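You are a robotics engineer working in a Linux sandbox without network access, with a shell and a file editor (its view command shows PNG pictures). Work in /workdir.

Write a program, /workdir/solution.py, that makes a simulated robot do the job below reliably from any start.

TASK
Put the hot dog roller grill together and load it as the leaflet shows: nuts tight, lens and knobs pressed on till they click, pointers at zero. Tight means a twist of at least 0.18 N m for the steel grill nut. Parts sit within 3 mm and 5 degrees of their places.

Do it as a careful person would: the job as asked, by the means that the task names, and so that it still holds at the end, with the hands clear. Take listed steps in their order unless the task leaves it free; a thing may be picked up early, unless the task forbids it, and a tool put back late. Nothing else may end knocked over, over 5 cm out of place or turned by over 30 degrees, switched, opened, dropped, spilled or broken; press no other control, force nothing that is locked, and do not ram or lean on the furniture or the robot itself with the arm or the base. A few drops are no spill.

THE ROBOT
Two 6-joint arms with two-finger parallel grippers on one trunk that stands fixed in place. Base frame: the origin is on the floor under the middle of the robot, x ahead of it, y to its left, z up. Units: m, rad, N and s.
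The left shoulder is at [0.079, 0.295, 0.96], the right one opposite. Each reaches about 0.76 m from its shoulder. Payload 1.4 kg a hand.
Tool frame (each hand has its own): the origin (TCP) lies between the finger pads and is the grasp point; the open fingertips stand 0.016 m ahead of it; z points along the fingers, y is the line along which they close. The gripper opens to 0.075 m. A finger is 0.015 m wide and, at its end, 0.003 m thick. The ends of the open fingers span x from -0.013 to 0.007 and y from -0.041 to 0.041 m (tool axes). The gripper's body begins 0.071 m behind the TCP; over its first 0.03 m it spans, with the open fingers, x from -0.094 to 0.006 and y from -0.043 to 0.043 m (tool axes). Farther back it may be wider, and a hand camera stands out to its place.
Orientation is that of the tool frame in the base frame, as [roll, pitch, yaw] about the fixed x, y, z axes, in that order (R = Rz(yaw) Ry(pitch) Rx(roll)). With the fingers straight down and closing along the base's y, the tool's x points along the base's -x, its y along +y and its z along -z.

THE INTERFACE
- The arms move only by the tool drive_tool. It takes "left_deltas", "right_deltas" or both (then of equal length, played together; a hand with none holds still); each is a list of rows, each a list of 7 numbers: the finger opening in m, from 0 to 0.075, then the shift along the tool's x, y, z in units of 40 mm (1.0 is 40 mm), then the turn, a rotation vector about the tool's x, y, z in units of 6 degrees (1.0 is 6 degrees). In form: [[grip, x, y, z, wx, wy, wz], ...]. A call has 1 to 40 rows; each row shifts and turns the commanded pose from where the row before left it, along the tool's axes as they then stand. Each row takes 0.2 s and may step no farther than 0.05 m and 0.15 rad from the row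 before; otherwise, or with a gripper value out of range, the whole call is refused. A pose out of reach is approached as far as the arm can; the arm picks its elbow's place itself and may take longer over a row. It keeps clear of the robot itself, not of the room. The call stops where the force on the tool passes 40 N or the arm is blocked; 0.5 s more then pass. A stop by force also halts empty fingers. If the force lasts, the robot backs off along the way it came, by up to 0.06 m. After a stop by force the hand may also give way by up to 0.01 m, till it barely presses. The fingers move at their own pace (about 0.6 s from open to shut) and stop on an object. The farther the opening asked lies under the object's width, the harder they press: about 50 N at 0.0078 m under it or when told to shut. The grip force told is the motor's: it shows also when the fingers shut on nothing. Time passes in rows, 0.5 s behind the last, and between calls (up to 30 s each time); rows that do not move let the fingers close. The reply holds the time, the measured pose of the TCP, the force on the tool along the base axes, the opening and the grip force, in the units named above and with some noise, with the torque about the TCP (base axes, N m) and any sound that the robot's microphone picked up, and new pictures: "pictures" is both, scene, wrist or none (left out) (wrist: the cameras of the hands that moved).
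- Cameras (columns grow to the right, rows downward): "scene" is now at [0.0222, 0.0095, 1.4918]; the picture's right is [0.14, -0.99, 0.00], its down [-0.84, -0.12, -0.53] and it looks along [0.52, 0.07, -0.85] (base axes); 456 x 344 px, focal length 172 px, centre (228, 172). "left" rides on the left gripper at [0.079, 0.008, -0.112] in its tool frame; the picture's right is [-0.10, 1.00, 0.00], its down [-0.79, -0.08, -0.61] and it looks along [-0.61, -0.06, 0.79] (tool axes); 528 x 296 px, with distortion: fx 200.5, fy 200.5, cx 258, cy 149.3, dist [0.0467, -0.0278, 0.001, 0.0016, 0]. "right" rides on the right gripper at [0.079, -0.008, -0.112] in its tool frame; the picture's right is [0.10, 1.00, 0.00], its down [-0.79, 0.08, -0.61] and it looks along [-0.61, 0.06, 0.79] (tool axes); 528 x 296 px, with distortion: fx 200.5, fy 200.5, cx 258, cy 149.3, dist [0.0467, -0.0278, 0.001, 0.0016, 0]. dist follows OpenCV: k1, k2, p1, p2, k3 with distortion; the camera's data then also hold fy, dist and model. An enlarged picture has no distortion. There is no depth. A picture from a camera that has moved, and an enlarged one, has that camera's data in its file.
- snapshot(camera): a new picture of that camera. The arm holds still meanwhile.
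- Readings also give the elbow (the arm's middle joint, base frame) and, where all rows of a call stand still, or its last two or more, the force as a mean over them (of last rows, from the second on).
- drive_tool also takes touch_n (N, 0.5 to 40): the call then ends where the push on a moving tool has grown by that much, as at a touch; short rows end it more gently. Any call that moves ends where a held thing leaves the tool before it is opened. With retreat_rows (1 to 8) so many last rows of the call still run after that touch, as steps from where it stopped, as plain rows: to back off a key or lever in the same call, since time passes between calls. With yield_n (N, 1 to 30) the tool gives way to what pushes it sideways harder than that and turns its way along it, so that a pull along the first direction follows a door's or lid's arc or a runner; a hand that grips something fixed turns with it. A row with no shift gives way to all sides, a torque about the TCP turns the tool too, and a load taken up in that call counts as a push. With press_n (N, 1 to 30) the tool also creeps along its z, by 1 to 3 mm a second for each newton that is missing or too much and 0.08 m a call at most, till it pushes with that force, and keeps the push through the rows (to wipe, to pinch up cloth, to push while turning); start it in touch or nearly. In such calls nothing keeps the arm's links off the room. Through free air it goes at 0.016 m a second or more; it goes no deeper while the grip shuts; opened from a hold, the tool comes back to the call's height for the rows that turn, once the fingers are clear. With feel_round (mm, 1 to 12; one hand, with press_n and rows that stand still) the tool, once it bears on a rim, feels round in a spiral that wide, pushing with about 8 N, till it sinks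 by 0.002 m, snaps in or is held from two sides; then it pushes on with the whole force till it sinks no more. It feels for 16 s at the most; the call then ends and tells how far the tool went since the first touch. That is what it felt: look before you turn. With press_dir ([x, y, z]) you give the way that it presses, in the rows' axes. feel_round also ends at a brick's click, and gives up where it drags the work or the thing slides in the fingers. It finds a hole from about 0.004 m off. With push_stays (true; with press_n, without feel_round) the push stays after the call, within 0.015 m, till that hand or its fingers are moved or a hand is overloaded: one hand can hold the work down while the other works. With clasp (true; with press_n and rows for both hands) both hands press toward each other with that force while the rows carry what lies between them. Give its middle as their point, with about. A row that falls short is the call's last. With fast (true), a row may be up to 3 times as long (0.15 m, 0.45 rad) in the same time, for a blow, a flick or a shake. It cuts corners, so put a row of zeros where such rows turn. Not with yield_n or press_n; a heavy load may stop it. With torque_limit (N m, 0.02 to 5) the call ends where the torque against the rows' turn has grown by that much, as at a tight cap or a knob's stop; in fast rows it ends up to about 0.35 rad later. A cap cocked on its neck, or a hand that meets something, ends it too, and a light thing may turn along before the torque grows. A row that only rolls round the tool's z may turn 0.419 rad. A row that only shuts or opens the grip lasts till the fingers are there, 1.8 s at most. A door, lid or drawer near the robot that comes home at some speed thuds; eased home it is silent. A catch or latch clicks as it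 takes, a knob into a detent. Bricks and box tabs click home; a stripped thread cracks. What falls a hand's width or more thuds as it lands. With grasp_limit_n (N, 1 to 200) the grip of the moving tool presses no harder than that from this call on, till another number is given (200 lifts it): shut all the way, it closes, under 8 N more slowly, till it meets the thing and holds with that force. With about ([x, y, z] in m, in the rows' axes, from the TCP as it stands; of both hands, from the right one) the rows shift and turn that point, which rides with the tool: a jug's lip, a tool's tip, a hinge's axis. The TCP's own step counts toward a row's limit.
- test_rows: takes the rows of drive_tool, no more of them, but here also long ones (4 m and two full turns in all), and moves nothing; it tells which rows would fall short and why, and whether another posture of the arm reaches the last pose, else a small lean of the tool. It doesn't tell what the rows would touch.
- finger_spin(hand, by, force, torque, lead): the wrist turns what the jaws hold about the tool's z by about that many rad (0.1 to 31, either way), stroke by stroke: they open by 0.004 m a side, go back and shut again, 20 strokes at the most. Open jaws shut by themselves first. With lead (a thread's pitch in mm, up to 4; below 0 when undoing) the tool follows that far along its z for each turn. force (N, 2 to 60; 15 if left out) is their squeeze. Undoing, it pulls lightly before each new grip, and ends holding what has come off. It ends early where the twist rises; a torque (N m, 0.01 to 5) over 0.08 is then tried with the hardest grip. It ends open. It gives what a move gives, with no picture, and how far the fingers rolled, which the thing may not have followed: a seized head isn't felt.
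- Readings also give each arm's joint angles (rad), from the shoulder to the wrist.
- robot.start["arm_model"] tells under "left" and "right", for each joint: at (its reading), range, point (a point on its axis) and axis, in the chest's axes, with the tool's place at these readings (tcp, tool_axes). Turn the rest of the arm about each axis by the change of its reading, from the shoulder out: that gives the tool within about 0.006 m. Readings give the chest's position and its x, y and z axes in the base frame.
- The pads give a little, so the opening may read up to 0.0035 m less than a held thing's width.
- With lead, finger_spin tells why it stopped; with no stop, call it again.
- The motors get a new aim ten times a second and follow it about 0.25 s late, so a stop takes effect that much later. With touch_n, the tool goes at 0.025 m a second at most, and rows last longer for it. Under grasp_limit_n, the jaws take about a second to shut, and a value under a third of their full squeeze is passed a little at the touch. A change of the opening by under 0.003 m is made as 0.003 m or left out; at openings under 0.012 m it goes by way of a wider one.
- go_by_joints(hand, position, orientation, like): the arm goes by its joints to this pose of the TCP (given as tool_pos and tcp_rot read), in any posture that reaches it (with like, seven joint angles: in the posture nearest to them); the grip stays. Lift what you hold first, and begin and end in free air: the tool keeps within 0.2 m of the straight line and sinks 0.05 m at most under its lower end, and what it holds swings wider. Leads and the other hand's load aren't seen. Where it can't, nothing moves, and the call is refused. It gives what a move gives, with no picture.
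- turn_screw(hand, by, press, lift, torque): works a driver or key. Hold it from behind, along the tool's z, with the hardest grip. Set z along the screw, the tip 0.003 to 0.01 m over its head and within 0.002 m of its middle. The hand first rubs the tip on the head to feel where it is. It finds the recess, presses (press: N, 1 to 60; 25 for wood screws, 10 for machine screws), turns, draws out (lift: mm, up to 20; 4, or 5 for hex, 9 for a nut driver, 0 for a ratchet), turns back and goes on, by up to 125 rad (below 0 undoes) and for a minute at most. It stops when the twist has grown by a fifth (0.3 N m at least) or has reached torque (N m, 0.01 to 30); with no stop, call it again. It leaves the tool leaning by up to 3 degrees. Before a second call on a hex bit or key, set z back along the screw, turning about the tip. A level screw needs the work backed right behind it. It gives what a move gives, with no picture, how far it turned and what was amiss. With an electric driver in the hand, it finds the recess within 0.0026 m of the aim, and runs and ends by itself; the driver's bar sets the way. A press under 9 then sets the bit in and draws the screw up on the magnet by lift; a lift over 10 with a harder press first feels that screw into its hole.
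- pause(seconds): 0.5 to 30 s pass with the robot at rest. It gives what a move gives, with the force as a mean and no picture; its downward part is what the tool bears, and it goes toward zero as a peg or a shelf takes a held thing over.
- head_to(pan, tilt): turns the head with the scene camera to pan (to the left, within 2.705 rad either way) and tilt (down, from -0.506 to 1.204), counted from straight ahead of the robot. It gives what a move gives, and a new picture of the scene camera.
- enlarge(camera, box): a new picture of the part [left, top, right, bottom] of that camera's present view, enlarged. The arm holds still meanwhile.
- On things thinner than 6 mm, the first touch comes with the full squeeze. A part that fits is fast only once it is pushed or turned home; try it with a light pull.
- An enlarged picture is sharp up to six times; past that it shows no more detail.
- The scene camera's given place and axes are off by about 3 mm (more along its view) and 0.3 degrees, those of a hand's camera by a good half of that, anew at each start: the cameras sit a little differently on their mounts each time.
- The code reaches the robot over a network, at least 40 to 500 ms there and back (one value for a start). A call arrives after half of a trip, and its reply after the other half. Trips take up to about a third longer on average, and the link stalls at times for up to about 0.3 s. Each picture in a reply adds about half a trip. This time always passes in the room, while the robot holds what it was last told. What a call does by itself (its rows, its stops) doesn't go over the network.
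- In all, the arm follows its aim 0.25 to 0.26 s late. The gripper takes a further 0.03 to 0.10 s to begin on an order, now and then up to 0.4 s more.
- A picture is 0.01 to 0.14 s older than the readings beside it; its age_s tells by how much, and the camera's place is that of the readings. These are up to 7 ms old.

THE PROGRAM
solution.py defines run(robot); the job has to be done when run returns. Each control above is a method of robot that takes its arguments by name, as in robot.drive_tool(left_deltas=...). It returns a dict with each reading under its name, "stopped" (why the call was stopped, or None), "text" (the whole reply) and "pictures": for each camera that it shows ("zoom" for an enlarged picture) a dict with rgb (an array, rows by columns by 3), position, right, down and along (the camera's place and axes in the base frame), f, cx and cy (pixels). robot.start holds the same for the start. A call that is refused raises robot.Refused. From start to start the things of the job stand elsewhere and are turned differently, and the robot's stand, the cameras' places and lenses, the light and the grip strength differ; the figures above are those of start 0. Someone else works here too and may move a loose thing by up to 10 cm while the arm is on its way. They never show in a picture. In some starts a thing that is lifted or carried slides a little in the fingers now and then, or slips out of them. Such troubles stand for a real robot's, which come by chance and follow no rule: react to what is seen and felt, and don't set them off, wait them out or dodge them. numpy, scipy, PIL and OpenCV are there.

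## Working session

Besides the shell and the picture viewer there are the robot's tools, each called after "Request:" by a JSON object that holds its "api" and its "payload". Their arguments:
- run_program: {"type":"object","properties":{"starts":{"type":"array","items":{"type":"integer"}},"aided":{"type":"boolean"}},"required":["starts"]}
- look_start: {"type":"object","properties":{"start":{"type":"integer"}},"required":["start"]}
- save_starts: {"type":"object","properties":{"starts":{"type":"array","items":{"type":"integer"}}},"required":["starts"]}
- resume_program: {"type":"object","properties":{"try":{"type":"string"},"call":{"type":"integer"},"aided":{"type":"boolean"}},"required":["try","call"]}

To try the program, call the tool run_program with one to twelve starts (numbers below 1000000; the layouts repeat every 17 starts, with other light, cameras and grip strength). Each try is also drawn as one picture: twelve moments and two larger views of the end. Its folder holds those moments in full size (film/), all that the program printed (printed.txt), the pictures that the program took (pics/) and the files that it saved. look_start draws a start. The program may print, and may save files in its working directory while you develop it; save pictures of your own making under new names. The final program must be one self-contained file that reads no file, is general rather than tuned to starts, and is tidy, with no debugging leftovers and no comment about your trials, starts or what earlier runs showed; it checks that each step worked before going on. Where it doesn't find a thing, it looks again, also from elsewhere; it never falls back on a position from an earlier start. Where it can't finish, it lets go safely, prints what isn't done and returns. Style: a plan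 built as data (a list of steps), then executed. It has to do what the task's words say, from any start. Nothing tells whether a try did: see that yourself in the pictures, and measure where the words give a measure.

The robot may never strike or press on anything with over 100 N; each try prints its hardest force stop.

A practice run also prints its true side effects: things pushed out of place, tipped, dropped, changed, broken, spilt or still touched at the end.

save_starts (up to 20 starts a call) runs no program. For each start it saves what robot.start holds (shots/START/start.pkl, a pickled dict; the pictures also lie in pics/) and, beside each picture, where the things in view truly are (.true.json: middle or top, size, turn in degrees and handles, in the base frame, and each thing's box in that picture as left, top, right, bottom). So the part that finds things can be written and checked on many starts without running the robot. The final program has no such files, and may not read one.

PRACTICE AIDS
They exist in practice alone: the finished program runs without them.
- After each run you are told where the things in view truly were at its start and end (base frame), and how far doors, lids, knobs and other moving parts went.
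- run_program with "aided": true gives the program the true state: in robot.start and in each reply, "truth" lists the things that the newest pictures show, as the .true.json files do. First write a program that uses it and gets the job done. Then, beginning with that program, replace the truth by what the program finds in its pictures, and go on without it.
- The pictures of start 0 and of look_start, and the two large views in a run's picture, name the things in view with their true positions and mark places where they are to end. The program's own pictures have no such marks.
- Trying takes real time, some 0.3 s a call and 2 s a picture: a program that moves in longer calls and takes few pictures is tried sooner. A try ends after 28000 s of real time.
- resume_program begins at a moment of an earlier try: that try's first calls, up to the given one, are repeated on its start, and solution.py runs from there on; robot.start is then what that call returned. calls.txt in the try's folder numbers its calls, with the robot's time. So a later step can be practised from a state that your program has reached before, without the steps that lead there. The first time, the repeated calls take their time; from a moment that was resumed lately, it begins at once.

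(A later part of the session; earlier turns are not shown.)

```bash
cd /workdir && cat src/g_arm.py src/h_head.py; cat exp/rec.py exp/common.py exp/e13.py exp/e17.py
```

```text
# ---------------------------------------------------------------- an arm, and what is known of its true pose

class Trouble(Exception):
    """A step went wrong in a way that another try may mend."""


class Replan(Trouble):
    """A thing lies too far from where it was thought to be for the planned move."""


class Arm:
    """Moves one arm. A Kalman filter keeps the errors of its readings, of its camera's seat and of its grasp."""

    JOINTS, PLAY, BASE, MOUNT, GRIP = (slice(i, i + 6) for i in range(0, 30, 6))
    PLAY_SPREAD = np.array([0.1, 0.12, 0.15, 0.2, 0.2, 0.2]) * DEG
    BACKLASH = 0.12 * DEG
    LEAST_BEND = 0.25  # with a straighter elbow the arm doesn't hold its pose
    SWAYING_BEND = 50 * DEG  # with a straighter elbow it sways after a move
    TIGHT_BEND = 145 * DEG  # with the elbow bent further, the hand may be in the shoulder's way
    MOST_LEAD = np.repeat((0.015, 2 * DEG), 3)

    def __init__(self, robot, side):
        self.robot, self.side = robot, side
        self.x, self.P = np.zeros(30), np.zeros((30, 30))
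        self.P[self.JOINTS, self.JOINTS] = np.diag(np.array([0.8, 1.2, 1.5, 2.5, 2.5, 2.5]) * DEG) ** 2
        self.P[self.PLAY, self.PLAY] = np.diag(self.PLAY_SPREAD) ** 2
        self.P[self.BASE, self.BASE] = spread((12, 5, 5), 0.6)
        self.P[self.MOUNT, self.MOUNT] = spread(2.2, 0.25)
        self.reading = self.aim = self.read(robot.start)
        self.q, self.lash, self.lead = inverse(side, self.reading)[0], 0.0, np.zeros(6)
        self.sounds, self.adrift = "", False
        self.note(robot.start)
        self.wide = View(robot.start["pictures"][side])
        self.mount = inv(self.reading) @ self.wide.camera
        self.opening, self.held, self.grip, self.calibrated = 0.075, None, np.eye(4), False

    # -- what it knows

    def read(self, reply):
        return pose(Rotation.from_euler("xyz", reply[self.side + "_tcp_rot"]).as_matrix(),
                    reply[self.side + "_tool_pos"])

    def note(self, reply):
        """Take in the readings of a reply."""
        self.reply, self.reading = reply, self.read(reply)
        self.width, self.squeeze = (reply[self.side + key] for key in ("_gripper_width", "_gripper_force"))
        self.joints = list(reply[self.side + "_joint angles"])
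        self.sounds += str(reply.get("heard", ""))
        self.force, self.moment = (np.array(reply[self.side + key]) for key in ("_contact_force", "_moment"))
        q = inverse(self.side, self.reading)[0]
        self.lash = np.clip(self.lash - (q[0] - self.q[0]), -self.BACKLASH, self.BACKLASH)
        kept = np.exp(-0.015 - norm(q - self.q) / (60 * DEG))
        scale = np.ones(30)
        scale[self.PLAY] = kept
        self.q, self.x, self.P = q, self.x * scale, self.P * np.outer(scale, scale)
        self.P[self.PLAY, self.PLAY] += np.diag(self.PLAY_SPREAD) ** 2 * (1 - kept ** 2)

    def base(self, x):
        return nudged(at(*shoulder(self.side)), x[..., self.BASE]) @ at(*-shoulder(self.side))

    def tool(self, x=None):
        x = self.x if x is None else x
        q = self.q + x[..., self.JOINTS] + x[..., self.PLAY] + self.lash * np.eye(6)[0]
        return self.base(x) @ forward(self.side, q)

    def camera(self, x=None):
        x = self.x if x is None else x
        return self.tool(x) @ nudged(self.mount, x[..., self.MOUNT])

    def in_hand(self, x=None):
        return nudged(self.grip, (self.x if x is None else x)[..., self.GRIP])

    def load(self, x=None):
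        return self.tool(x) @ self.in_hand(x)

    def shape(self):
        return Shape().add(arm_shape(self.side, self.q + self.x[self.JOINTS], self.width), self.base(self.x))

    def set_grip(self, grip, covariance):
        self.grip, self.x[self.GRIP], self.P[self.GRIP], self.P[:, self.GRIP] = grip, 0, 0, 0
        self.P[self.GRIP, self.GRIP] = covariance

    def solve(self, T):
        """The readings of the joints at which the tool truly lies at T, and the room left in the arm's range."""
        q, true_room = inverse(self.side, inv(self.base(self.x)) @ T)
        q = q - self.x[self.JOINTS] - self.x[self.PLAY]
        stretch = (UPPER_ARM + FOREARM) * (1 - np.cos((q[..., 2] - ELBOW_ZERO).clip(0) / 2))
        room = np.minimum(stretch, 0.1 * np.minimum(q - JOINT_MIN, JOINT_MAX - q).min(axis=-1))
        return q, np.minimum(room, true_room)

    # -- what it sees

    def view(self, points, most=4.0):
        self.wide.camera = self.camera()
        reply = self.robot.enlarge(camera=self.side, box=zoom_box(self.wide, points, most))
        return View(reply["pictures"]["zoom"], self.camera())

    def twist_about(self, point):
        """The torque on the tool about the upright through a point."""
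        return (self.moment + np.cross(self.tool()[:3, 3] - point, self.force))[2]

    def observe(self, shape, place, views, slack, screens=(), least=0.4, riding=True, **search):
        """Fit a shape whose pose is place(state) to views, and learn from where it lies. Returns the fit or None."""
        start, camera = self.x.copy(), self.camera()

        def seen(x):
            x = x + np.r_[np.zeros((1, 30)), 1e-6 * np.eye(30)]
            T = np.broadcast_to(camera @ inv(self.camera(x)) @ place(x) if riding else place(x), (31, 4, 4))
            H = offset(T[0], T[1:]).T / 1e-6
            return T[0], H, H @ self.P @ H.T + slack

        prior, H, S = seen(start)
        fit = locate(shape, prior, S, views, screens, **search)
        if fit.share < least or fit.count < 8:
            return None
        for _ in range(3):
            T, H, S = seen(self.x)
            gain = self.P @ H.T @ np.linalg.inv(S)
            self.x = start + gain @ (offset(T, fit.T) + H @ (self.x - start))
        self.P = self.P - gain @ (S - np.linalg.inv(np.linalg.inv(fit.covariance) + 1e-3 * np.linalg.inv(S))) @ gain.T
        if riding:
            fit.T = self.camera() @ inv(camera) @ fit.T
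            for view in views:
                view.camera = self.camera()
        return fit

    # -- how it moves

    def drive(self, aims, **options):
        """Send the aim through the given poses. Raises Trouble where the robot stops or the load is gone."""
        poses = [self.aim]
        for aim in aims:
            way = offset(poses[-1], aim)
            count = int(max(norm(way[:3]) / 0.045, norm(way[3:]) / 0.145)) + 1
            poses += list(nudged(poses[-1], np.outer(np.arange(1, count + 1) / count, way)))
        for i in range(0, len(poses) - 1, 40):
            part = np.array(poses[i:i + 41])
            steps = offset(np.eye(4), inv(part[:-1]) @ part[1:]) / np.repeat((0.04, 6 * DEG), 3)
            rows = np.c_[np.full(len(steps), self.opening), steps].tolist()
            self.note(self.robot.drive_tool(**{self.side + "_deltas": rows}, **options))
            self.aim = part[-1]
            if self.reply["stopped"]:
                self.aim, self.lead, self.adrift = self.reading, np.zeros(6), True
                raise Trouble(self.reply["stopped"])
            if self.held and not self.grips(self.held.kind):
                raise Trouble(f"the {self.held.kind.name} is loose in the fingers")
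        self.come_to_rest()

    def come_to_rest(self):
        """Wait until a nearly stretched arm has stopped swaying."""
        for _ in range(4 if self.q[2] < self.SWAYING_BEND else 0):
            before = self.reading
            self.note(self.robot.pause(seconds=0.7))
            if norm(offset(before, self.reading)[:3]) < 0.7 * MM:
                return

    def heard_snap(self):
        return "snap" in self.sounds or "click" in self.sounds

    def grips(self, kind):
        return max(0.8, kind.width - 5) < self.width / MM < kind.width + 4 and self.squeeze > 1

    def swing(self, path, pace=0.025):
        """Go through the given joint angles, starting and ending gently."""
        path = np.array([inverse(self.side, self.aim)[0], *[q + self.give(q) for q in path]])
        fine = np.concatenate([np.linspace(a, b, 30) for a, b in zip(path, path[1:])])
        poses = forward(self.side, fine)
        steps = offset(poses[:-1], poses[1:])
        run = np.r_[0, np.cumsum(np.maximum(norm(steps[:, :3]) / pace, norm(steps[:, 3:]) / (4 * pace)) + 1e-9)]
        speeds = np.arange(int(run[-1]) + 5) + 1.0
        speeds = np.minimum(3, np.minimum(speeds, speeds[::-1]))
        marks = np.cumsum(speeds) / speeds.sum() * run[-1]
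        self.lead = np.zeros(6)
        self.drive(forward(self.side, np.array([np.interp(marks, run, joint) for joint in fine.T]).T))
        miss = offset(self.reading, self.aim)
        if self.adrift or norm(miss[:3]) > 0.012 or norm(miss[3:]) > 2 * DEG:
            self.realign()
        if norm(offset(self.reading, self.aim)[:3]) > 0.04:
            self.adrift = True
            raise Trouble(f"the {self.side} arm doesn't get where it should")

    def realign(self):
        """Tell the robot the aim outright: drive sends only steps, and the robot's sum of them may have come to differ."""
        angles = Rotation.from_matrix(self.aim[:3, :3]).as_euler("xyz")
        with suppress(self.robot.Refused):
            self.note(self.robot.go_by_joints(hand=self.side, position=self.aim[:3, 3].tolist(),
                                              orientation=angles.tolist(), like=self.joints))
            self.adrift = False
            self.come_to_rest()

    def aim_for(self, T, push=(0, 0, 0)):
        """The aim that brings the tool to T, bears its load and presses with push, as the joints are soft."""
        q = self.solve(T)[0]
        ahead = q[0] - self.q[0] - self.lash
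        q[0] += self.BACKLASH * np.sign(ahead) if abs(ahead) > 0.03 * DEG else -self.lash
        give = self.give(q, np.r_[push, 0, 0, 0])
        q = inverse(self.side, nudged(forward(self.side, q), self.lead), self.LEAST_BEND)[0] + give
        return forward(self.side, np.clip(q, JOINT_MIN, JOINT_MAX))

    def give(self, q, wrench=np.zeros(6)):
        """How far the joints give way to the load and to a force and torque that the tool exerts."""
        if self.held:
            lift = self.held.kind.weight * EZ
            wrench = wrench + np.r_[lift, np.cross(forward(self.side, q)[:3, :3] @ self.in_hand()[:3, 3], lift)]
        return jacobian(self.side, q).T @ wrench / JOINT_STIFFNESS

    def move(self, T, pace=0.012, push=(0, 0, 0)):
        """Take the tool straight to T. Returns the nudge by which it misses T."""
        way = offset(self.aim, self.aim_for(T, push))
        count = int(max(norm(way[:3]) / pace, norm(way[3:]) / (5 * pace))) + 1
        self.drive(nudged(self.aim, np.outer(np.arange(1, count + 1) / count, way)))
        return offset(self.tool(), T)

    def follow(self, opening, poses, push=(0, 0, 0), **options):
        """Set the fingers, then take the tool through the poses. Returns the nudge by which it misses the last."""
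        self.opening = opening
        self.drive([self.aim, *[self.aim_for(T, push) for T in poses]], **options)
        return offset(self.tool(), poses[-1])

    def above(self, T, height):
        """The pose of the tool that high over T, drawn in toward the shoulder where the arm is too short for it."""
        T = shifted(T, height * unit(EZ - T[2, 1] * T[:3, 1]))
        inward = unit((shoulder(self.side) - T[:3, 3]) * (1, 1, 0))
        return shifted(T, np.clip(0.004 - self.solve(T)[1], 0, 0.3 * height) * inward)

    def settle(self, T, sideways=1.0, upward=1.5, turned=0.6, tries=6):
        """Take the tool to T and correct it until it rests there within so many mm and degrees."""
        for _ in range(tries):
            miss = self.move(T)
            if norm(miss[:2]) < sideways * MM and abs(miss[2]) < upward * MM and norm(miss[3:]) < turned * DEG:
                return True
            self.correct(miss)
        return False

    def correct(self, miss, gain=0.7):
        """Let the aim lead by more, where the tool falls short of its goal."""
        self.lead = (self.lead + gain * miss.clip(-0.012, 0.012)).clip(-self.MOST_LEAD, self.MOST_LEAD)

    def relax(self):
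        """Stop pushing: aim at where the tool is."""
        self.lead = np.zeros(6)
        way = offset(self.aim, forward(self.side, self.q + self.give(self.q)))
        self.drive(nudged(self.aim, np.outer((0.3, 0.6, 0.85, 1), way)))

    def jaws(self, opening, **options):
        self.opening = float(np.clip(opening, 0, 0.075))
        self.drive(self.aim[None], **options)


# ---------------------------------------------------------------- the head camera

class Head:
    """The scene camera. Its pictures define the frame of the work, levelled by the grill."""

    def __init__(self, robot):
        self.robot, self.fix = robot, np.eye(4)
        self.wide = View(robot.start["pictures"]["scene"])

    def take(self, picture):
        return View(picture, camera_pose(picture) @ self.fix)

    def face(self, point):
        d = point - self.wide.camera[:3, 3]
        reply = self.robot.head_to(pan=float(np.arctan2(d[1], d[0])),
                                   tilt=float(min(np.arctan2(-d[2], norm(d[:2])), 1.2)))
        self.wide = self.take(reply["pictures"]["scene"])

    def view(self, points):
        return self.take(self.robot.enlarge(camera="scene", box=zoom_box(self.wide, points, 6))["pictures"]["zoom"])

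    def tiles(self, leaflet):
        """Enlarged pictures of the table before and beside the leaflet."""
        square = np.c_[tuple(grid((-0.16, 0, 0.16), (-0.17, 0, 0.17), [0]))]
        return [self.view(apply(leaflet, square + (x, y, 0))) for y in (-0.45, -0.15, 0.15, 0.45) for x in (-0.24, 0.04)]

    def find_leaflet(self, grill):
        """The pose of the leaflet, which stands behind the grill."""
        behind = grill @ at(x=0.12)
        view = self.view(padded(apply(behind, LEAFLET.corners[0]), 0.03))
        return locate(LEAFLET, behind, spread((15, 10, 0.2), (0.1, 0.1, 4), behind), [view], [(GRILL, grill, 0)]).T

    def find_grill(self):
        """The pose of the grill. The head turns until it shows, faces it, and then stays as it is."""
        for point in ((0.55, 0, TABLE_Z), (0.45, -0.35, TABLE_Z), (0.45, 0.35, TABLE_Z)):
            self.face(point)
            grill = self.spot_grill()
            if grill is not None:
                self.face(grill[:3, 3])
                return self.level_by(grill)
        raise Trouble("the grill is not to be seen")

    def spot_grill(self):
        """The pose of the grill at the first red patch that its edges fit, or None."""
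        red, green, _ = np.moveaxis(self.wide.rgb.astype(float) + 1, -1, 0)
        mask = cv2.morphologyEx((red > 2.3 * green).astype(np.uint8), cv2.MORPH_CLOSE, np.ones((5, 5)))
        _, _, stats, centres = cv2.connectedComponentsWithStats(mask)
        for i in 1 + np.argsort(-stats[1:, cv2.CC_STAT_AREA])[:3]:
            middle = self.wide.at_height(centres[i], TABLE_Z + 0.04)
            view = self.view(padded(middle, 0.2))
            x, y = grid(*[np.arange(-0.07, 0.071, 0.005)] * 2)
            best = []
            for yaw in np.arctan2(middle[1], middle[0]) + np.arange(-90, 91, 3) * DEG:
                poses = at(middle[0] + x, middle[1] + y, TABLE_Z) @ turn(EZ, yaw)
                score = rate_poses(GRILL, poses, [view], reach=3, spacing=25)
                best.append((score.max(), poses[score.argmax()]))
            fits = [locate(GRILL, T, spread((5, 5, 4), (0.3, 0.3, 2)), [view])
                    for _, T in sorted(best, key=lambda b: -b[0])[:3]]
            fit = max(fits, key=lambda f: f.share)
            if fit.share > 0.45:
                return fit.T
        return None

    def level_by(self, grill):
        """Measure the grill closely, and set the camera so that it stands level on the table. Returns its pose."""
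        view, doubt = self.view(apply(grill, np.concatenate(GRILL.corners))), spread((5, 5, 4), (0.3, 0.3, 2))
        T = locate(GRILL, level(grill, TABLE_Z), doubt, [view], enough=1, samples=4000).T
        T = refine(GRILL, T, [view], level(T, TABLE_Z), doubt).T
        change = level(T, TABLE_Z) @ inv(T)
        self.fix = inv(view.camera) @ change @ view.camera
        self.wide.camera = change @ self.wide.camera
        return level(T, TABLE_Z)


import pickle, time, os
np.set_printoptions(precision=2,suppress=True,linewidth=200)
U=np.array([1e3]*3+[57.3]*3)
LOG=[]
def log(*a):
    with open('trace.txt','a') as f: print(*a,file=f)
def F(v,d=1): return '['+' '.join(f'{x:.{d}f}' for x in np.ravel(v))+']'
class Rec:
    def __init__(s,robot):
        s.r=robot; s.start=robot.start; s.Refused=robot.Refused; s.f=open('log.pkl','wb'); s.n=0; s.dump('start',{},robot.start); s.t=0; s.job=None; s.base=0; LOG.append(s)
    def dump(s,name,k,r):
        d={a:b for a,b in r.items() if a!='pictures'}
        d['pictures']={c:{a:b for a,b in p.items() if a!='rgb'} for c,p in r.get('pictures',{}).items()}
        pickle.dump((s.n,name,k,d),s.f); s.f.flush()
    def __getattr__(s,name):
        if name.startswith('__'): raise AttributeError(name)
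        def call(**k):
            r=getattr(s.r,name)(**k); s.n+=1; s.dump(name,k,r); s.t=r.get('t',s.t)
            if r.get('stopped'): log(f'#{s.n} STOPPED',r['stopped'])
            if r.get('heard'): log(f'#{s.n} HEARD',r['heard'])
            return r
        return call
def N(): return f'#{LOG[0].n}'
def overlay(view,shape,T,screens,name):
    im=cv2.resize(view.rgb[:,:,::-1],None,fx=1.5,fy=1.5,interpolation=cv2.INTER_CUBIC)
    P=view.visible(shape,T,screens,5)[0]
    for u,v in (view.project(apply(T,P))+0.5)*1.5-0.5: cv2.circle(im,(int(round(u*4)),int(round(v*4))),3,(0,255,0),-1,cv2.LINE_AA,2)
    cv2.putText(im,name,(3,14),0,.5,(255,255,0),1); cv2.imwrite(f'o_{name.split()[0]}.jpg',im,[cv2.IMWRITE_JPEG_QUALITY,88])
def shape_name(shape): return 'grill' if shape is GRILL else next((k.name.split()[-1] for k in KINDS if k.shape is shape),'fingers')
_locate=locate
LAST={}
def locate(shape,prior,cov,views,screens=(),**k):
    fit=_locate(shape,prior,cov,views,screens,**k); LAST.update(shape=shape,cov=cov,fit=fit,prior=prior,T=fit.T.copy(),views=[(v,v.camera.copy()) for v in views]); return fit
_observe=Arm.observe
def observe(self,shape,place,views,slack,screens=(),*a,**k):
    tool=self.tool(); t0=time.process_time(); r=_observe(self,shape,place,views,slack,screens,*a,**k); fit=LAST['fit']
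    name=f'{LOG[0].n:04d}_{shape_name(shape)}'
    for i,(v,cam) in enumerate(LAST['views']):
        keep=v.camera; v.camera=cam; overlay(v,shape,LAST['T'],screens,name+'b'*i+f' {fit.share:.2f}'); v.camera=keep
    log(N(),'SEE',self.side[0],shape_name(shape),'ok' if r else 'FAIL',f'share {fit.share:.2f} n {fit.count} off',F(offset(LAST['prior'],LAST['T'])*U),'sd',F(np.sqrt(np.diag(fit.covariance))*U,2),'tool',F(offset(tool,self.tool())*U),f'{time.process_time()-t0:.1f}s')
    return r
Arm.observe=observe
_move=Arm.move
def move(self,T,*a,**k):
    way=offset(self.tool(),T); r=_move(self,T,*a,**k)
    log(N(),'  mv',self.side[0],'way',F((way*U)[:3],0),'miss',F(offset(self.tool(),T)*U),'lead',F((self.lead*U)[:3],0),'F',F(self.force),'M',F(self.moment,2),f'w {self.width*1e3:.1f}'+(' push '+F(k['push']) if 'push' in k else ''))
    return r
Arm.move=move
_swing=Arm.swing
def swing(self,path,*a,**k):
    _swing(self,path,*a,**k); log(N(),' swing',self.side[0],'q',F(self.q/DEG,0),'miss',F(offset(self.reading,self.aim)*U),f't {LOG[0].t:.0f}')
Arm.swing=swing
_jaws=Arm.jaws
def jaws(self,o,**k):
    tool=self.tool(); _jaws(self,o,**k); log(N(),' jaws',self.side[0],f'{o*1e3:.1f} -> {self.width*1e3:.1f} f {self.reply[self.side+"_gripper_force"]:.0f} moved',F(offset(tool,self.tool())*U),'F',F(self.force))
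Arm.jaws=jaws
def H(job,x,y,z,yaw=0): return job.scene.grill@at(x*MM,y*MM,z*MM)@turn(EZ,yaw*DEG)
def show(job,T): L=inv(job.scene.grill)@T; return F(L[:3,3]*1e3)+f' yaw {heading(L)/DEG:.1f}'
def say(*a): print(*a); log(N(),'==',*a)
def dump_state(job,name):
    pickle.dump(dict(grill=job.scene.grill,leaflet=job.scene.leaflet,fixtures=[(next((k.name for k in KINDS if k.stand is s),None),T) for s,T in job.scene.fixtures[2:]],things=[(t.kind.name,t.T,t.doubt,t.placed,t.astray) for t in job.scene.things],fix=job.head.fix,
        arms=[dict({k:getattr(a,k) for k in ('x','P','aim','q','lash','lead','opening','grip','calibrated','mount','reading')},held=job.scene.things.index(a.held) if a.held else None) for a in job.arms]),open(name,'wb'))

def checkpoint(job,name): dump_state(job,f'state_{LOG[0].n+getattr(LOG[0],"base",0)}_{name}.pkl')
def restore(robot,path):
    st=pickle.load(open(path,'rb')); now=robot.start; s0=int(path.split('_start')[1].split('/')[0]); robot.base=int(path.split('state_')[1].split('_')[0])
    first=pickle.load(open(os.path.dirname(path)+'/first.pkl','rb')); robot.start=first; job=Job(robot); robot.start=now
    K={k.name:k for k in KINDS}; sc=job.scene=Scene(st['grill'],st['leaflet']); sc.fixtures+=[(K[n].stand,T) for n,T in st['fixtures']]; sc.things=[Thing(K[n],*r) for n,*r in st['things']]
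    job.head.fix=st['fix']; job.head.wide.camera=job.head.wide.camera@st['fix']
    for a,d in zip(job.arms,st['arms']):
        held=d.pop('held'); a.__dict__.update(d); a.held=None if held is None else sc.things[held]
        x,P=a.x.copy(),a.P.copy(); a.note(now); a.x,a.P=x,P
    pickle.dump(first,open('first.pkl','wb')); return job
def begin(robot):
    pickle.dump(robot.start,open('first.pkl','wb')); return Job(robot)
def which(robot):
    import glob
    for f in glob.glob('/workdir/shots/*/start.pkl'):
        s=pickle.load(open(f,'rb'))
        if norm(np.subtract(s['left_tool_pos'],robot.start['left_tool_pos']))+norm(s['pictures']['scene']['position']-np.array(robot.start['pictures']['scene']['position']))<0.0015: return int(f.split('/')[-2])
def snap(job,arm,name,pts):
    v=arm.view(pts); cv2.imwrite(f'z_{LOG[0].n:04d}_{name}.jpg',v.rgb[:,:,::-1]); return v
def hsnap(job,name,pts):
    v=job.head.view(pts); cv2.imwrite(f'z_{LOG[0].n:04d}_{name}.jpg',v.rgb[:,:,::-1]); return v
def traced(cls,name,before=None,after=None):
    f=getattr(cls,name)
    def g(self,*a,**k):
        if before: log(N(),'>>',name,before(self,*a,**k))
        r=f(self,*a,**k)
        if after: log(N(),'<<',name,after(self,r,*a,**k))
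        return r
    setattr(cls,name,g)
def tilt(T): return np.arccos(-T[2,2])/DEG
traced(Job,'pick',lambda j,g,*a:f'{g.thing.kind.name} {g.arm.side} cost {g.cost:.1f} hold {F(g.hold[:3,3]*1e3,0)} tilt {tilt(g.hold):.0f} lean {lean(g.tool):.0f} '+show(j,g.thing.T))
traced(Job,'pull',lambda j,p:f'{p.thing.kind.name} {p.arm.side} cost {p.cost:.1f} tilt {tilt(p.start):.0f} push {p.push} '+show(j,p.thing.T)+' way '+F(p.way*1e3,0)+' to '+show(j,p.end),lambda j,r,p:show(j,p.thing.T))
traced(Job,'relay',lambda j,r:f'{r.first.thing.kind.name} {r.first.arm.side}->{r.second.arm.side if r.second else None} cost {r.cost:.1f} tip {np.arccos(r.first.thing.T[2,2])/DEG:.0f} -> {np.arccos((r.tool@inv(r.first.hold))[2,2])/DEG:.0f} tilts {tilt(r.first.tool):.0f} {tilt(r.tool):.0f} to '+show(j,r.tool@inv(r.first.hold)))
traced(Job,'find_again',lambda j,t:f'{t.kind.name} '+show(j,t.T))
traced(Job,'lower',None,lambda j,r,arm,*a:f'{r} '+show(j,arm.load()))
traced(Job,"recover",lambda j,keep:keep.name if keep else None)
_measure=Job.measure
def measure(self,thing,home,views,sc):
    try: return _measure(self,thing,home,views,sc)
    finally:
        fit=LAST['fit']; prior,cov=LAST['prior'],LAST['cov']
        if views[-1] is not None:
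            for i,v in enumerate(views): overlay(v,thing.kind.shape,fit.T,sc,f'{LOG[0].n:04d}_check{i} {fit.share:.2f}')
            log(N(),'<< check',thing.kind.name,f'share {fit.share:.2f} n {fit.count} off',F(offset(prior,fit.T)*U),'sd',F(np.sqrt(np.diag(fit.covariance))*U,2),show(self,fit.T))
            for v in views: v.maps={}
            pickle.dump((thing.kind.name,prior,cov,[({k:x for k,x in v.__dict__.items() if k not in('image','screens')},[(sh.__dict__,T,m) for sh,T,m in v.screens]) for v in views],self.scene.grill,[(t.kind.name,t.T) for t in self.scene.things if t is not thing],[(sh.__dict__,T,m) for sh,T,m in sc[:1]],None),open(f'chk_{LOG[0].n:04d}.pkl','wb'))
Job.measure=measure
traced(Job,'centre',lambda j,s,t:t.kind.name)
traced(Job,'look_down',lambda j,t,h:t.kind.name)
traced(Job,'take_hold',lambda j,g:f'{g.thing.kind.name} {g.arm.side}')
_over=Job.overview
def overview(self,*a):
    try: return _over(self,*a)
    finally: fit=LAST['fit']; log(N(),'OVER',f'share {fit.share:.2f} n {fit.count} off',F(offset(LAST['prior'],fit.T)*U))
Job.overview=overview
_follow=Arm.follow
def follow(self,o,poses,*a,**k):
    r=_follow(self,o,poses,*a,**k); log(N(),'  fo',self.side[0],len(poses),'miss',F(r*U),'F',F(self.force),'M',F(self.moment,2),f'w {self.width*1e3:.1f} f {self.squeeze:.0f} t {LOG[0].t:.0f}'); return r
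Arm.follow=follow
_tw=Arm.twist_about
def tw(self,p): r=_tw(self,p); log(N(),f'  twist {r:.2f} yaw {heading(self.tool())/DEG:.1f}'); return r
Arm.twist_about=tw
traced(Job,'lay_aside',lambda j,*a,**k:'')
traced(Job,'wring',lambda j,*a:'',lambda j,r,*a:r)
traced(Job,'press',lambda j,*a:'')
traced(Job,'sight',None,lambda j,r,k,*a:f'{k.name} '+(show(j,r.T) if r else 'none'))
_print=print
def print(*a,**k):
    if k: return _print(*a,**k)
    _print(N(),*a); log(N(),'!!',*a)
def go(job,steps):
    fails=0
    try:
        for step in steps:
            checkpoint(job,step.name.replace(' ','_')); log(N(),'== STEP',step.name,f't {LOG[0].t:.0f} cpu {time.process_time():.0f}')
            try: job.carry_out(step)
            except Trouble as e:
                print('GAVE UP',step.name,e); fails+=1
                if fails>1 or any(a.held for a in job.arms): break
                for t in job.scene.things:
                    if t.astray: t.astray,t.placed=False,True
    finally:
        job.withdraw(); checkpoint(job,'end'); hsnap(job,'end',padded(H(job,0,0,60)[:3,3],0.16)); print(f'END t {LOG[0].t:.0f} cpu {time.process_time():.0f}')
_pointing=pointing
def pointing(kind,view,T):
    r=_pointing(kind,view,T)
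    if kind is KNOB:
        log(N(),f'  pointing {heading(r)/DEG:.1f}')
        c=view.project(apply(T,(0,0,.022))); s=norm(view.project(apply(T,(0.016,0,.022)))-c)+norm(view.project(apply(T,(0,0.016,.022)))-c)
        im=view.rgb[:,:,::-1].copy()
        for u,v in view.project(apply(T@r,[(x,0,.022) for x in (0,.013,.015)])): cv2.circle(im,(int(round(u)),int(round(v))),1,(0,255,0),-1)
        im=im[max(int(c[1]-s),0):max(int(c[1]+s),1),max(int(c[0]-s),0):max(int(c[0]+s),1)]
        if im.size: cv2.imwrite(f'p_{LOG[0].n:04d}.jpg',im)
    return r
_realign=Arm.realign
def realign(self):
    a=offset(self.reading,self.aim)*U; was=self.adrift; t=LOG[0].t; _realign(self); log(N(),' REALIGN',self.side[0],was,self.adrift,F(a),'->',F(offset(self.reading,self.aim)*U),f'{LOG[0].t-t:.1f}s')
Arm.realign=realign
_rest=Arm.come_to_rest
def rest(self):
    n,b=LOG[0].n,self.reading; _rest(self)
    if LOG[0].n>n: log(N(),'  rest',self.side[0],LOG[0].n-n,f'q3 {self.q[2]/DEG:.0f} moved',F((offset(b,self.reading)*U)[:3]))
Arm.come_to_rest=rest

traced(Job,'feel_middle',lambda j,*a:'',lambda j,r,arm,*a:f'{r} '+show(j,arm.load()))
traced(Job,'inspect',lambda j,t:f'{t.kind.name} '+F(t.T[:3,3]*1e3,0),lambda j,r,t:f'{t in j.scene.things} tip {np.arccos(t.T[2,2])/DEG:.0f} '+F(t.T[:3,3]*1e3,0))
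_find_lie=find_lie
def find_lie(kind,spot,views,screens):
    f=_find_lie(kind,spot,views,screens); log(N(),f'  lie share {f.share:.2f} n {f.count} tip {np.arccos(f.T[2,2])/DEG:.0f}')
    for i,v in enumerate(views): overlay(v,kind.shape,f.T,screens,f'{LOG[0].n:04d}_lie{i} {f.share:.2f}')
    return f
def run(robot):
    robot=Rec(robot); job=begin(robot); job.survey(); sc=job.scene
    say([sum(t.kind is k for t in sc.things) for k in KINDS]); go(job,make_plan())
def run(robot):
    robot=Rec(robot); job=begin(robot); job.survey(); sc=job.scene
    say([sum(t.kind is k for t in sc.things) for k in KINDS]); plan={s.kind:s for s in make_plan()}
    rng=np.random.default_rng(int(abs(robot.start['left_tool_pos'][0])*1e5))
    for kind in (LENS,NUT,NUT):
        try:
            job.thing=None; sc.vain=[]; checkpoint(job,kind.name)
            arm=job.fetch(kind,job.home(plan[kind])); thing=arm.held
            P=sc.places(thing,arm.load()[:,3]); P=P[sc.room(thing,P,0.03)>0.02]; P=P[(inv(sc.leaflet)@P)[:,0,3]>-0.29]
            P=P[np.argsort(norm(P[:,:2,3]-arm.load()[:2,3]))]
            for p in np.repeat(P,8,axis=0):
                toward=np.arctan2(*(p[:3,3]-shoulder(arm.side))[1::-1]); 
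                tool=shifted(p,0.075*EZ)@turn(EZ,toward+rng.choice([-90,-70,-40,40,70,90])*DEG)@FINGERS_DOWN@turn(EY,-rng.choice([-55,-50,-45,-40,-30,-20])*DEG)
                q,room=arm.solve(tool)
                if (tool@arm.in_hand())[2,2]<0.8 and room>0.02 and sc.clearance(arm,q[None],0.05,0.03)[0]>0.012: break
            else: say('no place'); job.lay_aside(arm); continue
            job.travel_to(arm,tool); say('drop',kind.name,F(arm.load()[:3,3]*1e3),f'tipped {np.arccos(arm.load()[2,2])/DEG:.0f}')
            arm.held=None; thing.T=arm.tool()@arm.in_hand(); arm.jaws(0.06); arm.opening=0.06
            others=[t for t in sc.things if t.kind is kind and t is not thing and not t.placed]
            for t in others: t.placed=True
            job.recover(False); checkpoint(job,'dropped')
            for k in range(6):
                try:
                    arm=job.fetch(kind,job.home(plan[kind])); say('GOT IT',kind.name,k,f't {LOG[0].t:.0f}'); t=arm.held; job.lay_aside(arm,True); t.placed=True; break
                except (Trouble,robot.Refused) as e:
                    say('trouble',kind.name,e)
                    with suppress(Trouble,robot.Refused): job.recover(False)
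            for t in others: t.placed=False
        except (Trouble,robot.Refused) as e: say('TROUBLE',kind.name,e); job.thing and job.recover(False)
    for a in job.arms: job.travel(a,PARKED)
```

```bash
cd /workdir && cat src/d_vision.py src/a_geom.py
```

```text
# ---------------------------------------------------------------- fitting shapes to pictures

def camera_pose(picture):
    axes = np.array([picture["right"], picture["down"], picture["along"]], float).T
    return pose(Rotation.from_matrix(axes).as_matrix(), picture["position"])


class View:
    """One picture without distortion, and the pose of its camera in the frame of the work.

    Screens are (shape, pose, margin) of whatever may hide things.
    """

    def __init__(self, picture, camera=None):
        self.camera = camera_pose(picture) if camera is None else camera
        self.f = picture["f"]
        self.centre = np.array([picture["cx"], picture["cy"]]) - 0.5
        self.rgb = np.ascontiguousarray(picture["rgb"][..., :3])
        if picture.get("dist") is not None:
            K = np.array([[self.f, 0, self.centre[0]], [0, self.f, self.centre[1]], [0, 0, 1]])
            size = self.rgb.shape[1::-1]
            maps = cv2.initUndistortRectifyMap(K, np.array(picture["dist"], float), None, K, size, cv2.CV_32FC1)
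            self.rgb = cv2.remap(self.rgb, *maps, cv2.INTER_LINEAR, borderMode=cv2.BORDER_REPLICATE)
        self.size = np.array(self.rgb.shape[1::-1])
        mix = np.array([[0.33, 0.5, 0.17], [0.6, -0.6, 0], [0.35, 0.35, -0.7]], np.float32)
        tone = 255 * (self.rgb.astype(np.float32) / 255) ** 0.8
        self.image = cv2.GaussianBlur(tone @ mix.T, (0, 0), 0.8)
        self.maps, self.screens = {}, []

    def by_colour(self):
        """Leave brightness out from now on, so that only changes of colour make edges."""
        self.image[..., 0], self.maps = 0, {}

    def project(self, points):
        c = apply(inv(self.camera), points)
        return c[..., :2] / np.maximum(c[..., 2:], 1e-3) * self.f + self.centre

    def rays(self, pixels):
        d = (np.asarray(pixels, float) - self.centre) / self.f
        return np.concatenate([d, np.ones_like(d[..., :1])], axis=-1) @ self.camera[:3, :3].T

    def at_height(self, pixels, z):
        d = self.rays(pixels)
        return self.camera[:3, 3] + d * ((z - self.camera[2, 3]) / d[..., 2:])

    def holds(self, pixels, margin=3):
        return np.all((pixels >= margin) & (pixels <= self.size - 1 - margin), axis=-1)

    def hidden(self, points, screens=()):
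        """Which points lie behind the given screens or the view's own."""
        hidden = np.zeros(len(points), bool)
        for shape, T, margin in [*screens, *self.screens]:
            hidden[~hidden] = shape.hides(apply(inv(T), self.camera[:3, 3]), apply(inv(T), points[~hidden]), margin)
        return hidden

    def sample(self, image, pixels):
        flat = pixels.reshape(len(pixels), -1, 2).astype(np.float32)
        out = cv2.remap(image, flat[..., 0], flat[..., 1], cv2.INTER_LINEAR, borderMode=cv2.BORDER_REPLICATE)
        return out.reshape(pixels.shape[:-1] + image.shape[2:])

    def edge_maps(self, reach):
        """For each of 12 directions, how clear an edge across it lies near each pixel (0 to 1)."""
        if None not in self.maps:
            gx, gy = (cv2.Sobel(self.image, cv2.CV_32F, i, 1 - i) / 8 for i in (1, 0))
            xx, xy, yy = (cv2.GaussianBlur((a * b).sum(axis=2), (0, 0), 1.0)
                          for a, b in ((gx, gx), (gx, gy), (gy, gy)))
            strength = np.sqrt(np.hypot(xx - yy, 2 * xy))
            angle = 0.5 * np.arctan2(2 * xy, xx - yy)
            crest = strength / (cv2.dilate(strength, np.ones((5, 5), np.uint8)) + 0.3)
            clear = crest ** 2 * strength ** 2 / (strength ** 2 + 6.0)
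            self.maps[None] = [clear * np.cos(angle - k * np.pi / 12) ** 16 for k in range(12)]
        if reach not in self.maps:
            disc = cv2.getStructuringElement(cv2.MORPH_ELLIPSE, (2 * reach + 1,) * 2)
            self.maps[reach] = np.array([cv2.GaussianBlur(cv2.dilate(m, disc), (0, 0), 0.5 + 0.6 * reach)
                                         for m in self.maps[None]])
        return self.maps[reach]

    def normals(self, points, steps):
        pixels = self.project(points)
        along = self.project(points + steps) - pixels
        return pixels, unit(along[..., ::-1] * (1, -1)), norm(along)

    def visible(self, shape, T, screens=(), spacing=5.0):
        """Evenly spaced edge points of the shape at T that this picture shows, in the shape's frame."""
        eye = apply(inv(T), self.camera[:3, 3])
        points, steps = shape.edges(eye)
        pixels, _, length = self.normals(apply(T, points), steps @ T[:3, :3].T)
        ahead = apply(inv(self.camera) @ T, points)[:, 2] > 0.02
        run = np.cumsum(length * (self.holds(pixels) & ahead)) // spacing
        keep = np.flatnonzero(np.diff(run, prepend=0) > 0)
        keep = keep[~shape.hides(eye, points[keep], -0.15 * MM)]
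        keep = keep[~self.hidden(apply(T, points[keep]), screens)]
        return points[keep], steps[keep]

    def nearest_edges(self, pixels, normals, reach):
        """Along each normal: how far off the likeliest edge lies, and how clear it is (0 to 1)."""
        n = int(np.ceil(reach)) + 2
        s = np.arange(-n, n + 1.0)
        tangents = normals[:, ::-1] * (1, -1)
        patch = self.sample(self.image, pixels[:, None, None] + s[:, None, None] * normals[:, None, None]
                            + np.array([-1.5, 0, 1.5])[:, None] * tangents[:, None, None])
        profile = patch.mean(axis=2)
        slope = norm(profile[:, 2:] - profile[:, :-2]) / 2
        askew = norm(patch[:, 2:-2, 2] - patch[:, 2:-2, 0]) / 3
        before, here, after = slope[:, :-2], slope[:, 1:-1], slope[:, 2:]
        clear = here ** 2 / (here ** 2 + 6.0) * (here >= before) * (here > after) * (askew < 0.6 * here)
        place = s[2:-2] + 0.5 * (after - before) / np.maximum(2 * here - before - after, 1e-6) * (clear > 0)
        best = np.argmax(clear * here ** 0.3 * np.exp(-2 * (place / reach) ** 2), axis=1)
        rows = np.arange(len(pixels))
        return place[rows, best], clear[rows, best] * self.holds(pixels)


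class Fit:
    """A pose found in pictures, its covariance, and the share of its edges that the pictures bear out."""

    def __init__(self, T, covariance, share, count):
        self.T, self.covariance, self.share, self.count = T, covariance, share, count


def rate_poses(shape, poses, views, screens=(), reach=2, spacing=8.0, like=None):
    """How well the edges of the shape meet the pictures' edges at each of many like poses."""
    total, count = np.zeros(len(poses)), 0
    for view in views:
        points, steps = view.visible(shape, poses[len(poses) // 2] if like is None else like, screens, spacing)
        if not len(points):
            continue
        maps = view.edge_maps(reach)
        for i in range(0, len(poses), 2000):
            turns = poses[i:i + 2000, :3, :3].transpose(0, 2, 1)
            pixels, normals, _ = view.normals(points @ turns + poses[i:i + 2000, None, :3, 3], steps @ turns)
            k = np.rint(np.arctan2(normals[..., 1], normals[..., 0]) * 12 / np.pi).astype(int) % 12
            u, v = np.clip(np.rint(pixels), 0, view.size - 1).astype(int).transpose(2, 0, 1)
            total[i:i + 2000] += np.where(view.holds(pixels), maps[k, v, u], 0.2).sum(axis=1)
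        count += len(points)
    return total / max(count, 1)


def refine(shape, T, views, prior, covariance, screens=(), reaches=(8, 6, 4, 3, 2.5, 2, 2), spacing=5.0):
    """Pull the shape's edges onto the pictures' edges, from T on, held near the prior pose."""
    weight_of_prior = np.linalg.inv(covariance)
    for i, reach in enumerate(reaches):
        if i % 3 == 0:
            seen = [view.visible(shape, T, screens, spacing) for view in views]
        rows, errors, clears = [np.zeros((0, 6))], [np.zeros(0)], [np.zeros(0)]
        for view, (points, steps) in zip(views, seen):
            if len(points):
                world = apply(T, points)
                pixels, normals, _ = view.normals(world, steps @ T[:3, :3].T)
                error, clear = view.nearest_edges(pixels, normals, reach)
                rows.append(pixel_rates(view, world, pixels, normals, T[:3, 3]))
                errors.append(error)
                clears.append(clear)
        J, error, clear = np.concatenate(rows), np.concatenate(errors), np.concatenate(clears)
        away, d = offset(prior, T), np.zeros(6)
        for _ in range(4):
            left = error - J @ d
            w = clear / (1 + (left / (0.35 * reach)) ** 2) ** 2 / (0.6 * reach) ** 2
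            information = J.T @ (J * w[:, None]) + weight_of_prior
            d = np.linalg.solve(information, J.T @ (w * error) - weight_of_prior @ away)
        T = nudged(T, d)
    share = np.mean(clear * np.exp(-(left / 1.2) ** 2)) if len(error) else 0.0
    return Fit(T, np.linalg.inv(information), share, len(error))


def pixel_rates(view, points, pixels, normals, centre):
    """How each pixel moves along its normal as the points are nudged about centre."""
    R = view.camera[:3, :3]
    depth = (points - view.camera[:3, 3]) @ R[:, 2]
    pull = np.c_[normals * view.f, -((pixels - view.centre) * normals).sum(axis=1)] / depth[:, None] @ R.T
    return np.c_[pull, np.cross(points - centre, pull)]


def locate(shape, prior, covariance, views, screens=(), enough=0.72, samples=2000):
    """Search the poses that the covariance allows around the prior, and refine the best of them."""
    first = refine(shape, prior, views, prior, covariance, screens)
    if first.share >= enough or not first.count:
        return first
    random = np.random.default_rng(0)
    values, vectors = np.linalg.eigh(covariance)
    root = vectors * np.sqrt(np.maximum(values, 0))
    kept = np.zeros((1, 6))
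    for scale, reach in ((1.0, 6), (0.4, 3), (0.15, 2)):
        z = np.r_[kept, kept[random.integers(len(kept), size=samples)] + scale * random.normal(size=(samples, 6))]
        poses = nudged(prior, z @ root.T)
        score = rate_poses(shape, poses, views, screens, reach, 14.0, prior) - 0.003 * (z ** 2).sum(axis=1)
        best = np.argsort(-score)[:20]
        kept = z[best]
    fits = [refine(shape, T, views, prior, covariance, screens) for T in poses[best[:3]]]
    whiten = np.linalg.inv(root)
    return max([first, *fits], key=lambda fit: fit.share - 0.003 * norm(whiten @ offset(prior, fit.T)) ** 2)


def zoom_box(wide, points, most):
    """The part of a wide view, of its own proportions, that shows the points; at most so many times enlarged."""
    points = points[apply(inv(wide.camera), points)[:, 2] > 0.02]
    pixels = np.clip(wide.project(points), 0, wide.size) if len(points) else np.array([(0, 0), wide.size])
    low, high = pixels.min(axis=0), pixels.max(axis=0)
    size = wide.size * np.clip(((high - low) / wide.size).max(), 1 / most, 0.9)
    corner = np.clip((low + high - size) / 2, 0, wide.size - size)
    return [int(c) for c in (*corner, *(corner + size))]


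def padded(points, margin):
    return (np.reshape(points, (-1, 1, 3)) + margin * np.r_[np.eye(3), -np.eye(3)]).reshape(-1, 3)


def stitch(views, frame, x, y):
    """One picture, from straight above at 1 mm a pixel, of the ranges x and y of a frame, out of views with one eye."""
    eye = apply(inv(frame), views[0].camera[:3, 3])
    rows, columns = np.arange(x[1], x[0], -MM), np.arange(y[1], y[0], -MM)
    points = apply(frame, np.c_[tuple(grid(rows, columns, [0]))]).reshape(len(rows), -1, 3)
    total, weight = np.zeros(points.shape, np.float32), np.full(points.shape[:2] + (1,), 1e-6, np.float32)
    for view in views:
        pixels = view.project(points)
        inside = np.minimum(pixels, view.size - 1 - pixels).min(axis=2, keepdims=True).clip(0, 60) ** 2
        total += inside * view.sample(view.rgb, pixels)
        weight += inside
    picture = dict(rgb=(total / weight).astype(np.uint8), f=eye[2] / MM,
                   cx=(y[1] - eye[1]) / MM + 0.5, cy=(x[1] - eye[0]) / MM + 0.5)
    return View(picture, frame @ pose(np.array([-EY, -EX, -EZ]).T, eye))


"""Assemble the hot dog roller grill and load it.

The head camera finds the grill and its parts by fitting edge models to enlarged pictures. The hand
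cameras correct the arms' own readings against the same models, and guide each grasp and each fit.
The job is the list of steps that make_plan returns; run works through it.
"""
import itertools
from contextlib import contextmanager, suppress
from dataclasses import dataclass, field, replace

import cv2
import numpy as np
from scipy.spatial import ConvexHull
from scipy.spatial.transform import Rotation

MM = 0.001
DEG = np.pi / 180
EX, EY, EZ = np.eye(3)
SIGNS = (1, -1)
SIDEWAYS = np.array([1, 1, 0, 0, 0, 0])  # the level shifts of a nudge


# ---------------------------------------------------------------- poses (4 x 4 matrices, or stacks of them)

def skew(v):
    return np.array([[0, -v[2], v[1]], [v[2], 0, -v[0]], [-v[1], v[0], 0]], float)


def pose(R=np.eye(3), p=(0, 0, 0)):
    R, p = np.asarray(R, float), np.asarray(p, float)
    T = np.zeros(np.broadcast_shapes(R.shape[:-2], p.shape[:-1]) + (4, 4))
    T[..., :3, :3], T[..., :3, 3], T[..., 3, 3] = R, p, 1
    return T


def turn(axis, angle):
    K, a = skew(axis), np.asarray(angle, float)[..., None, None]
    return pose(np.eye(3) + np.sin(a) * K + (1 - np.cos(a)) * (K @ K))


def at(x=0.0, y=0.0, z=0.0):
    return pose(p=np.stack(np.broadcast_arrays(x, y, z), axis=-1))


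def inv(T):
    R = np.swapaxes(T[..., :3, :3], -1, -2)
    return pose(R, -(R @ T[..., :3, 3:])[..., 0])


def apply(T, points):
    origin = T[:3, 3] if T.ndim == 2 else T[..., None, :3, 3]
    return np.asarray(points, float) @ np.swapaxes(T[..., :3, :3], -1, -2) + origin


def shifted(T, d):
    return pose(T[..., :3, :3], T[..., :3, 3] + d)


def nudged(T, d):
    """T shifted by d[:3] and turned by d[3:] about its own origin, along the outer axes."""
    d = np.array(d, float)
    return pose(Rotation.from_rotvec(d[..., 3:]).as_matrix() @ T[..., :3, :3], T[..., :3, 3] + d[..., :3])


def offset(A, B):
    """The nudge that takes pose A to pose B."""
    R = B[..., :3, :3] @ np.swapaxes(A[..., :3, :3], -1, -2)
    return np.concatenate([B[..., :3, 3] - A[..., :3, 3], Rotation.from_matrix(R).as_rotvec()], axis=-1)


def norm(v):
    return np.linalg.norm(v, axis=-1)


def unit(v):
    return np.asarray(v, float) / np.maximum(norm(v), 1e-12)[..., None]


def across(axis):
    """Two unit vectors at right angles to an axis and to each other."""
    u = unit(np.cross(axis, EX if abs(axis[0]) < 0.9 * norm(axis) else EY))
    return u, np.cross(unit(axis), u)


def heading(T):
    return np.arctan2(T[..., 1, 0], T[..., 0, 0])


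def level(T, z):
    """The upright pose at height z with the place and heading of T."""
    return at(T[..., 0, 3], T[..., 1, 3], z) @ turn(EZ, heading(T))


def wrapped(angle, period=2 * np.pi):
    return (angle + period / 2) % period - period / 2


def spread(shift_mm, turn_deg, axes=np.eye(4)):
    """Covariance of a pose from its standard deviations, which hold along the given axes."""
    A = np.kron(np.eye(2), axes[:3, :3]) * np.r_[np.ones(3) * shift_mm * MM, np.ones(3) * turn_deg * DEG]
    return A @ A.T


def grid(*ranges):
    """All combinations of the ranges' values, as one flat array per range."""
    return [a.ravel() for a in np.meshgrid(*[np.asarray(r, float) for r in ranges], indexing="ij")]
```

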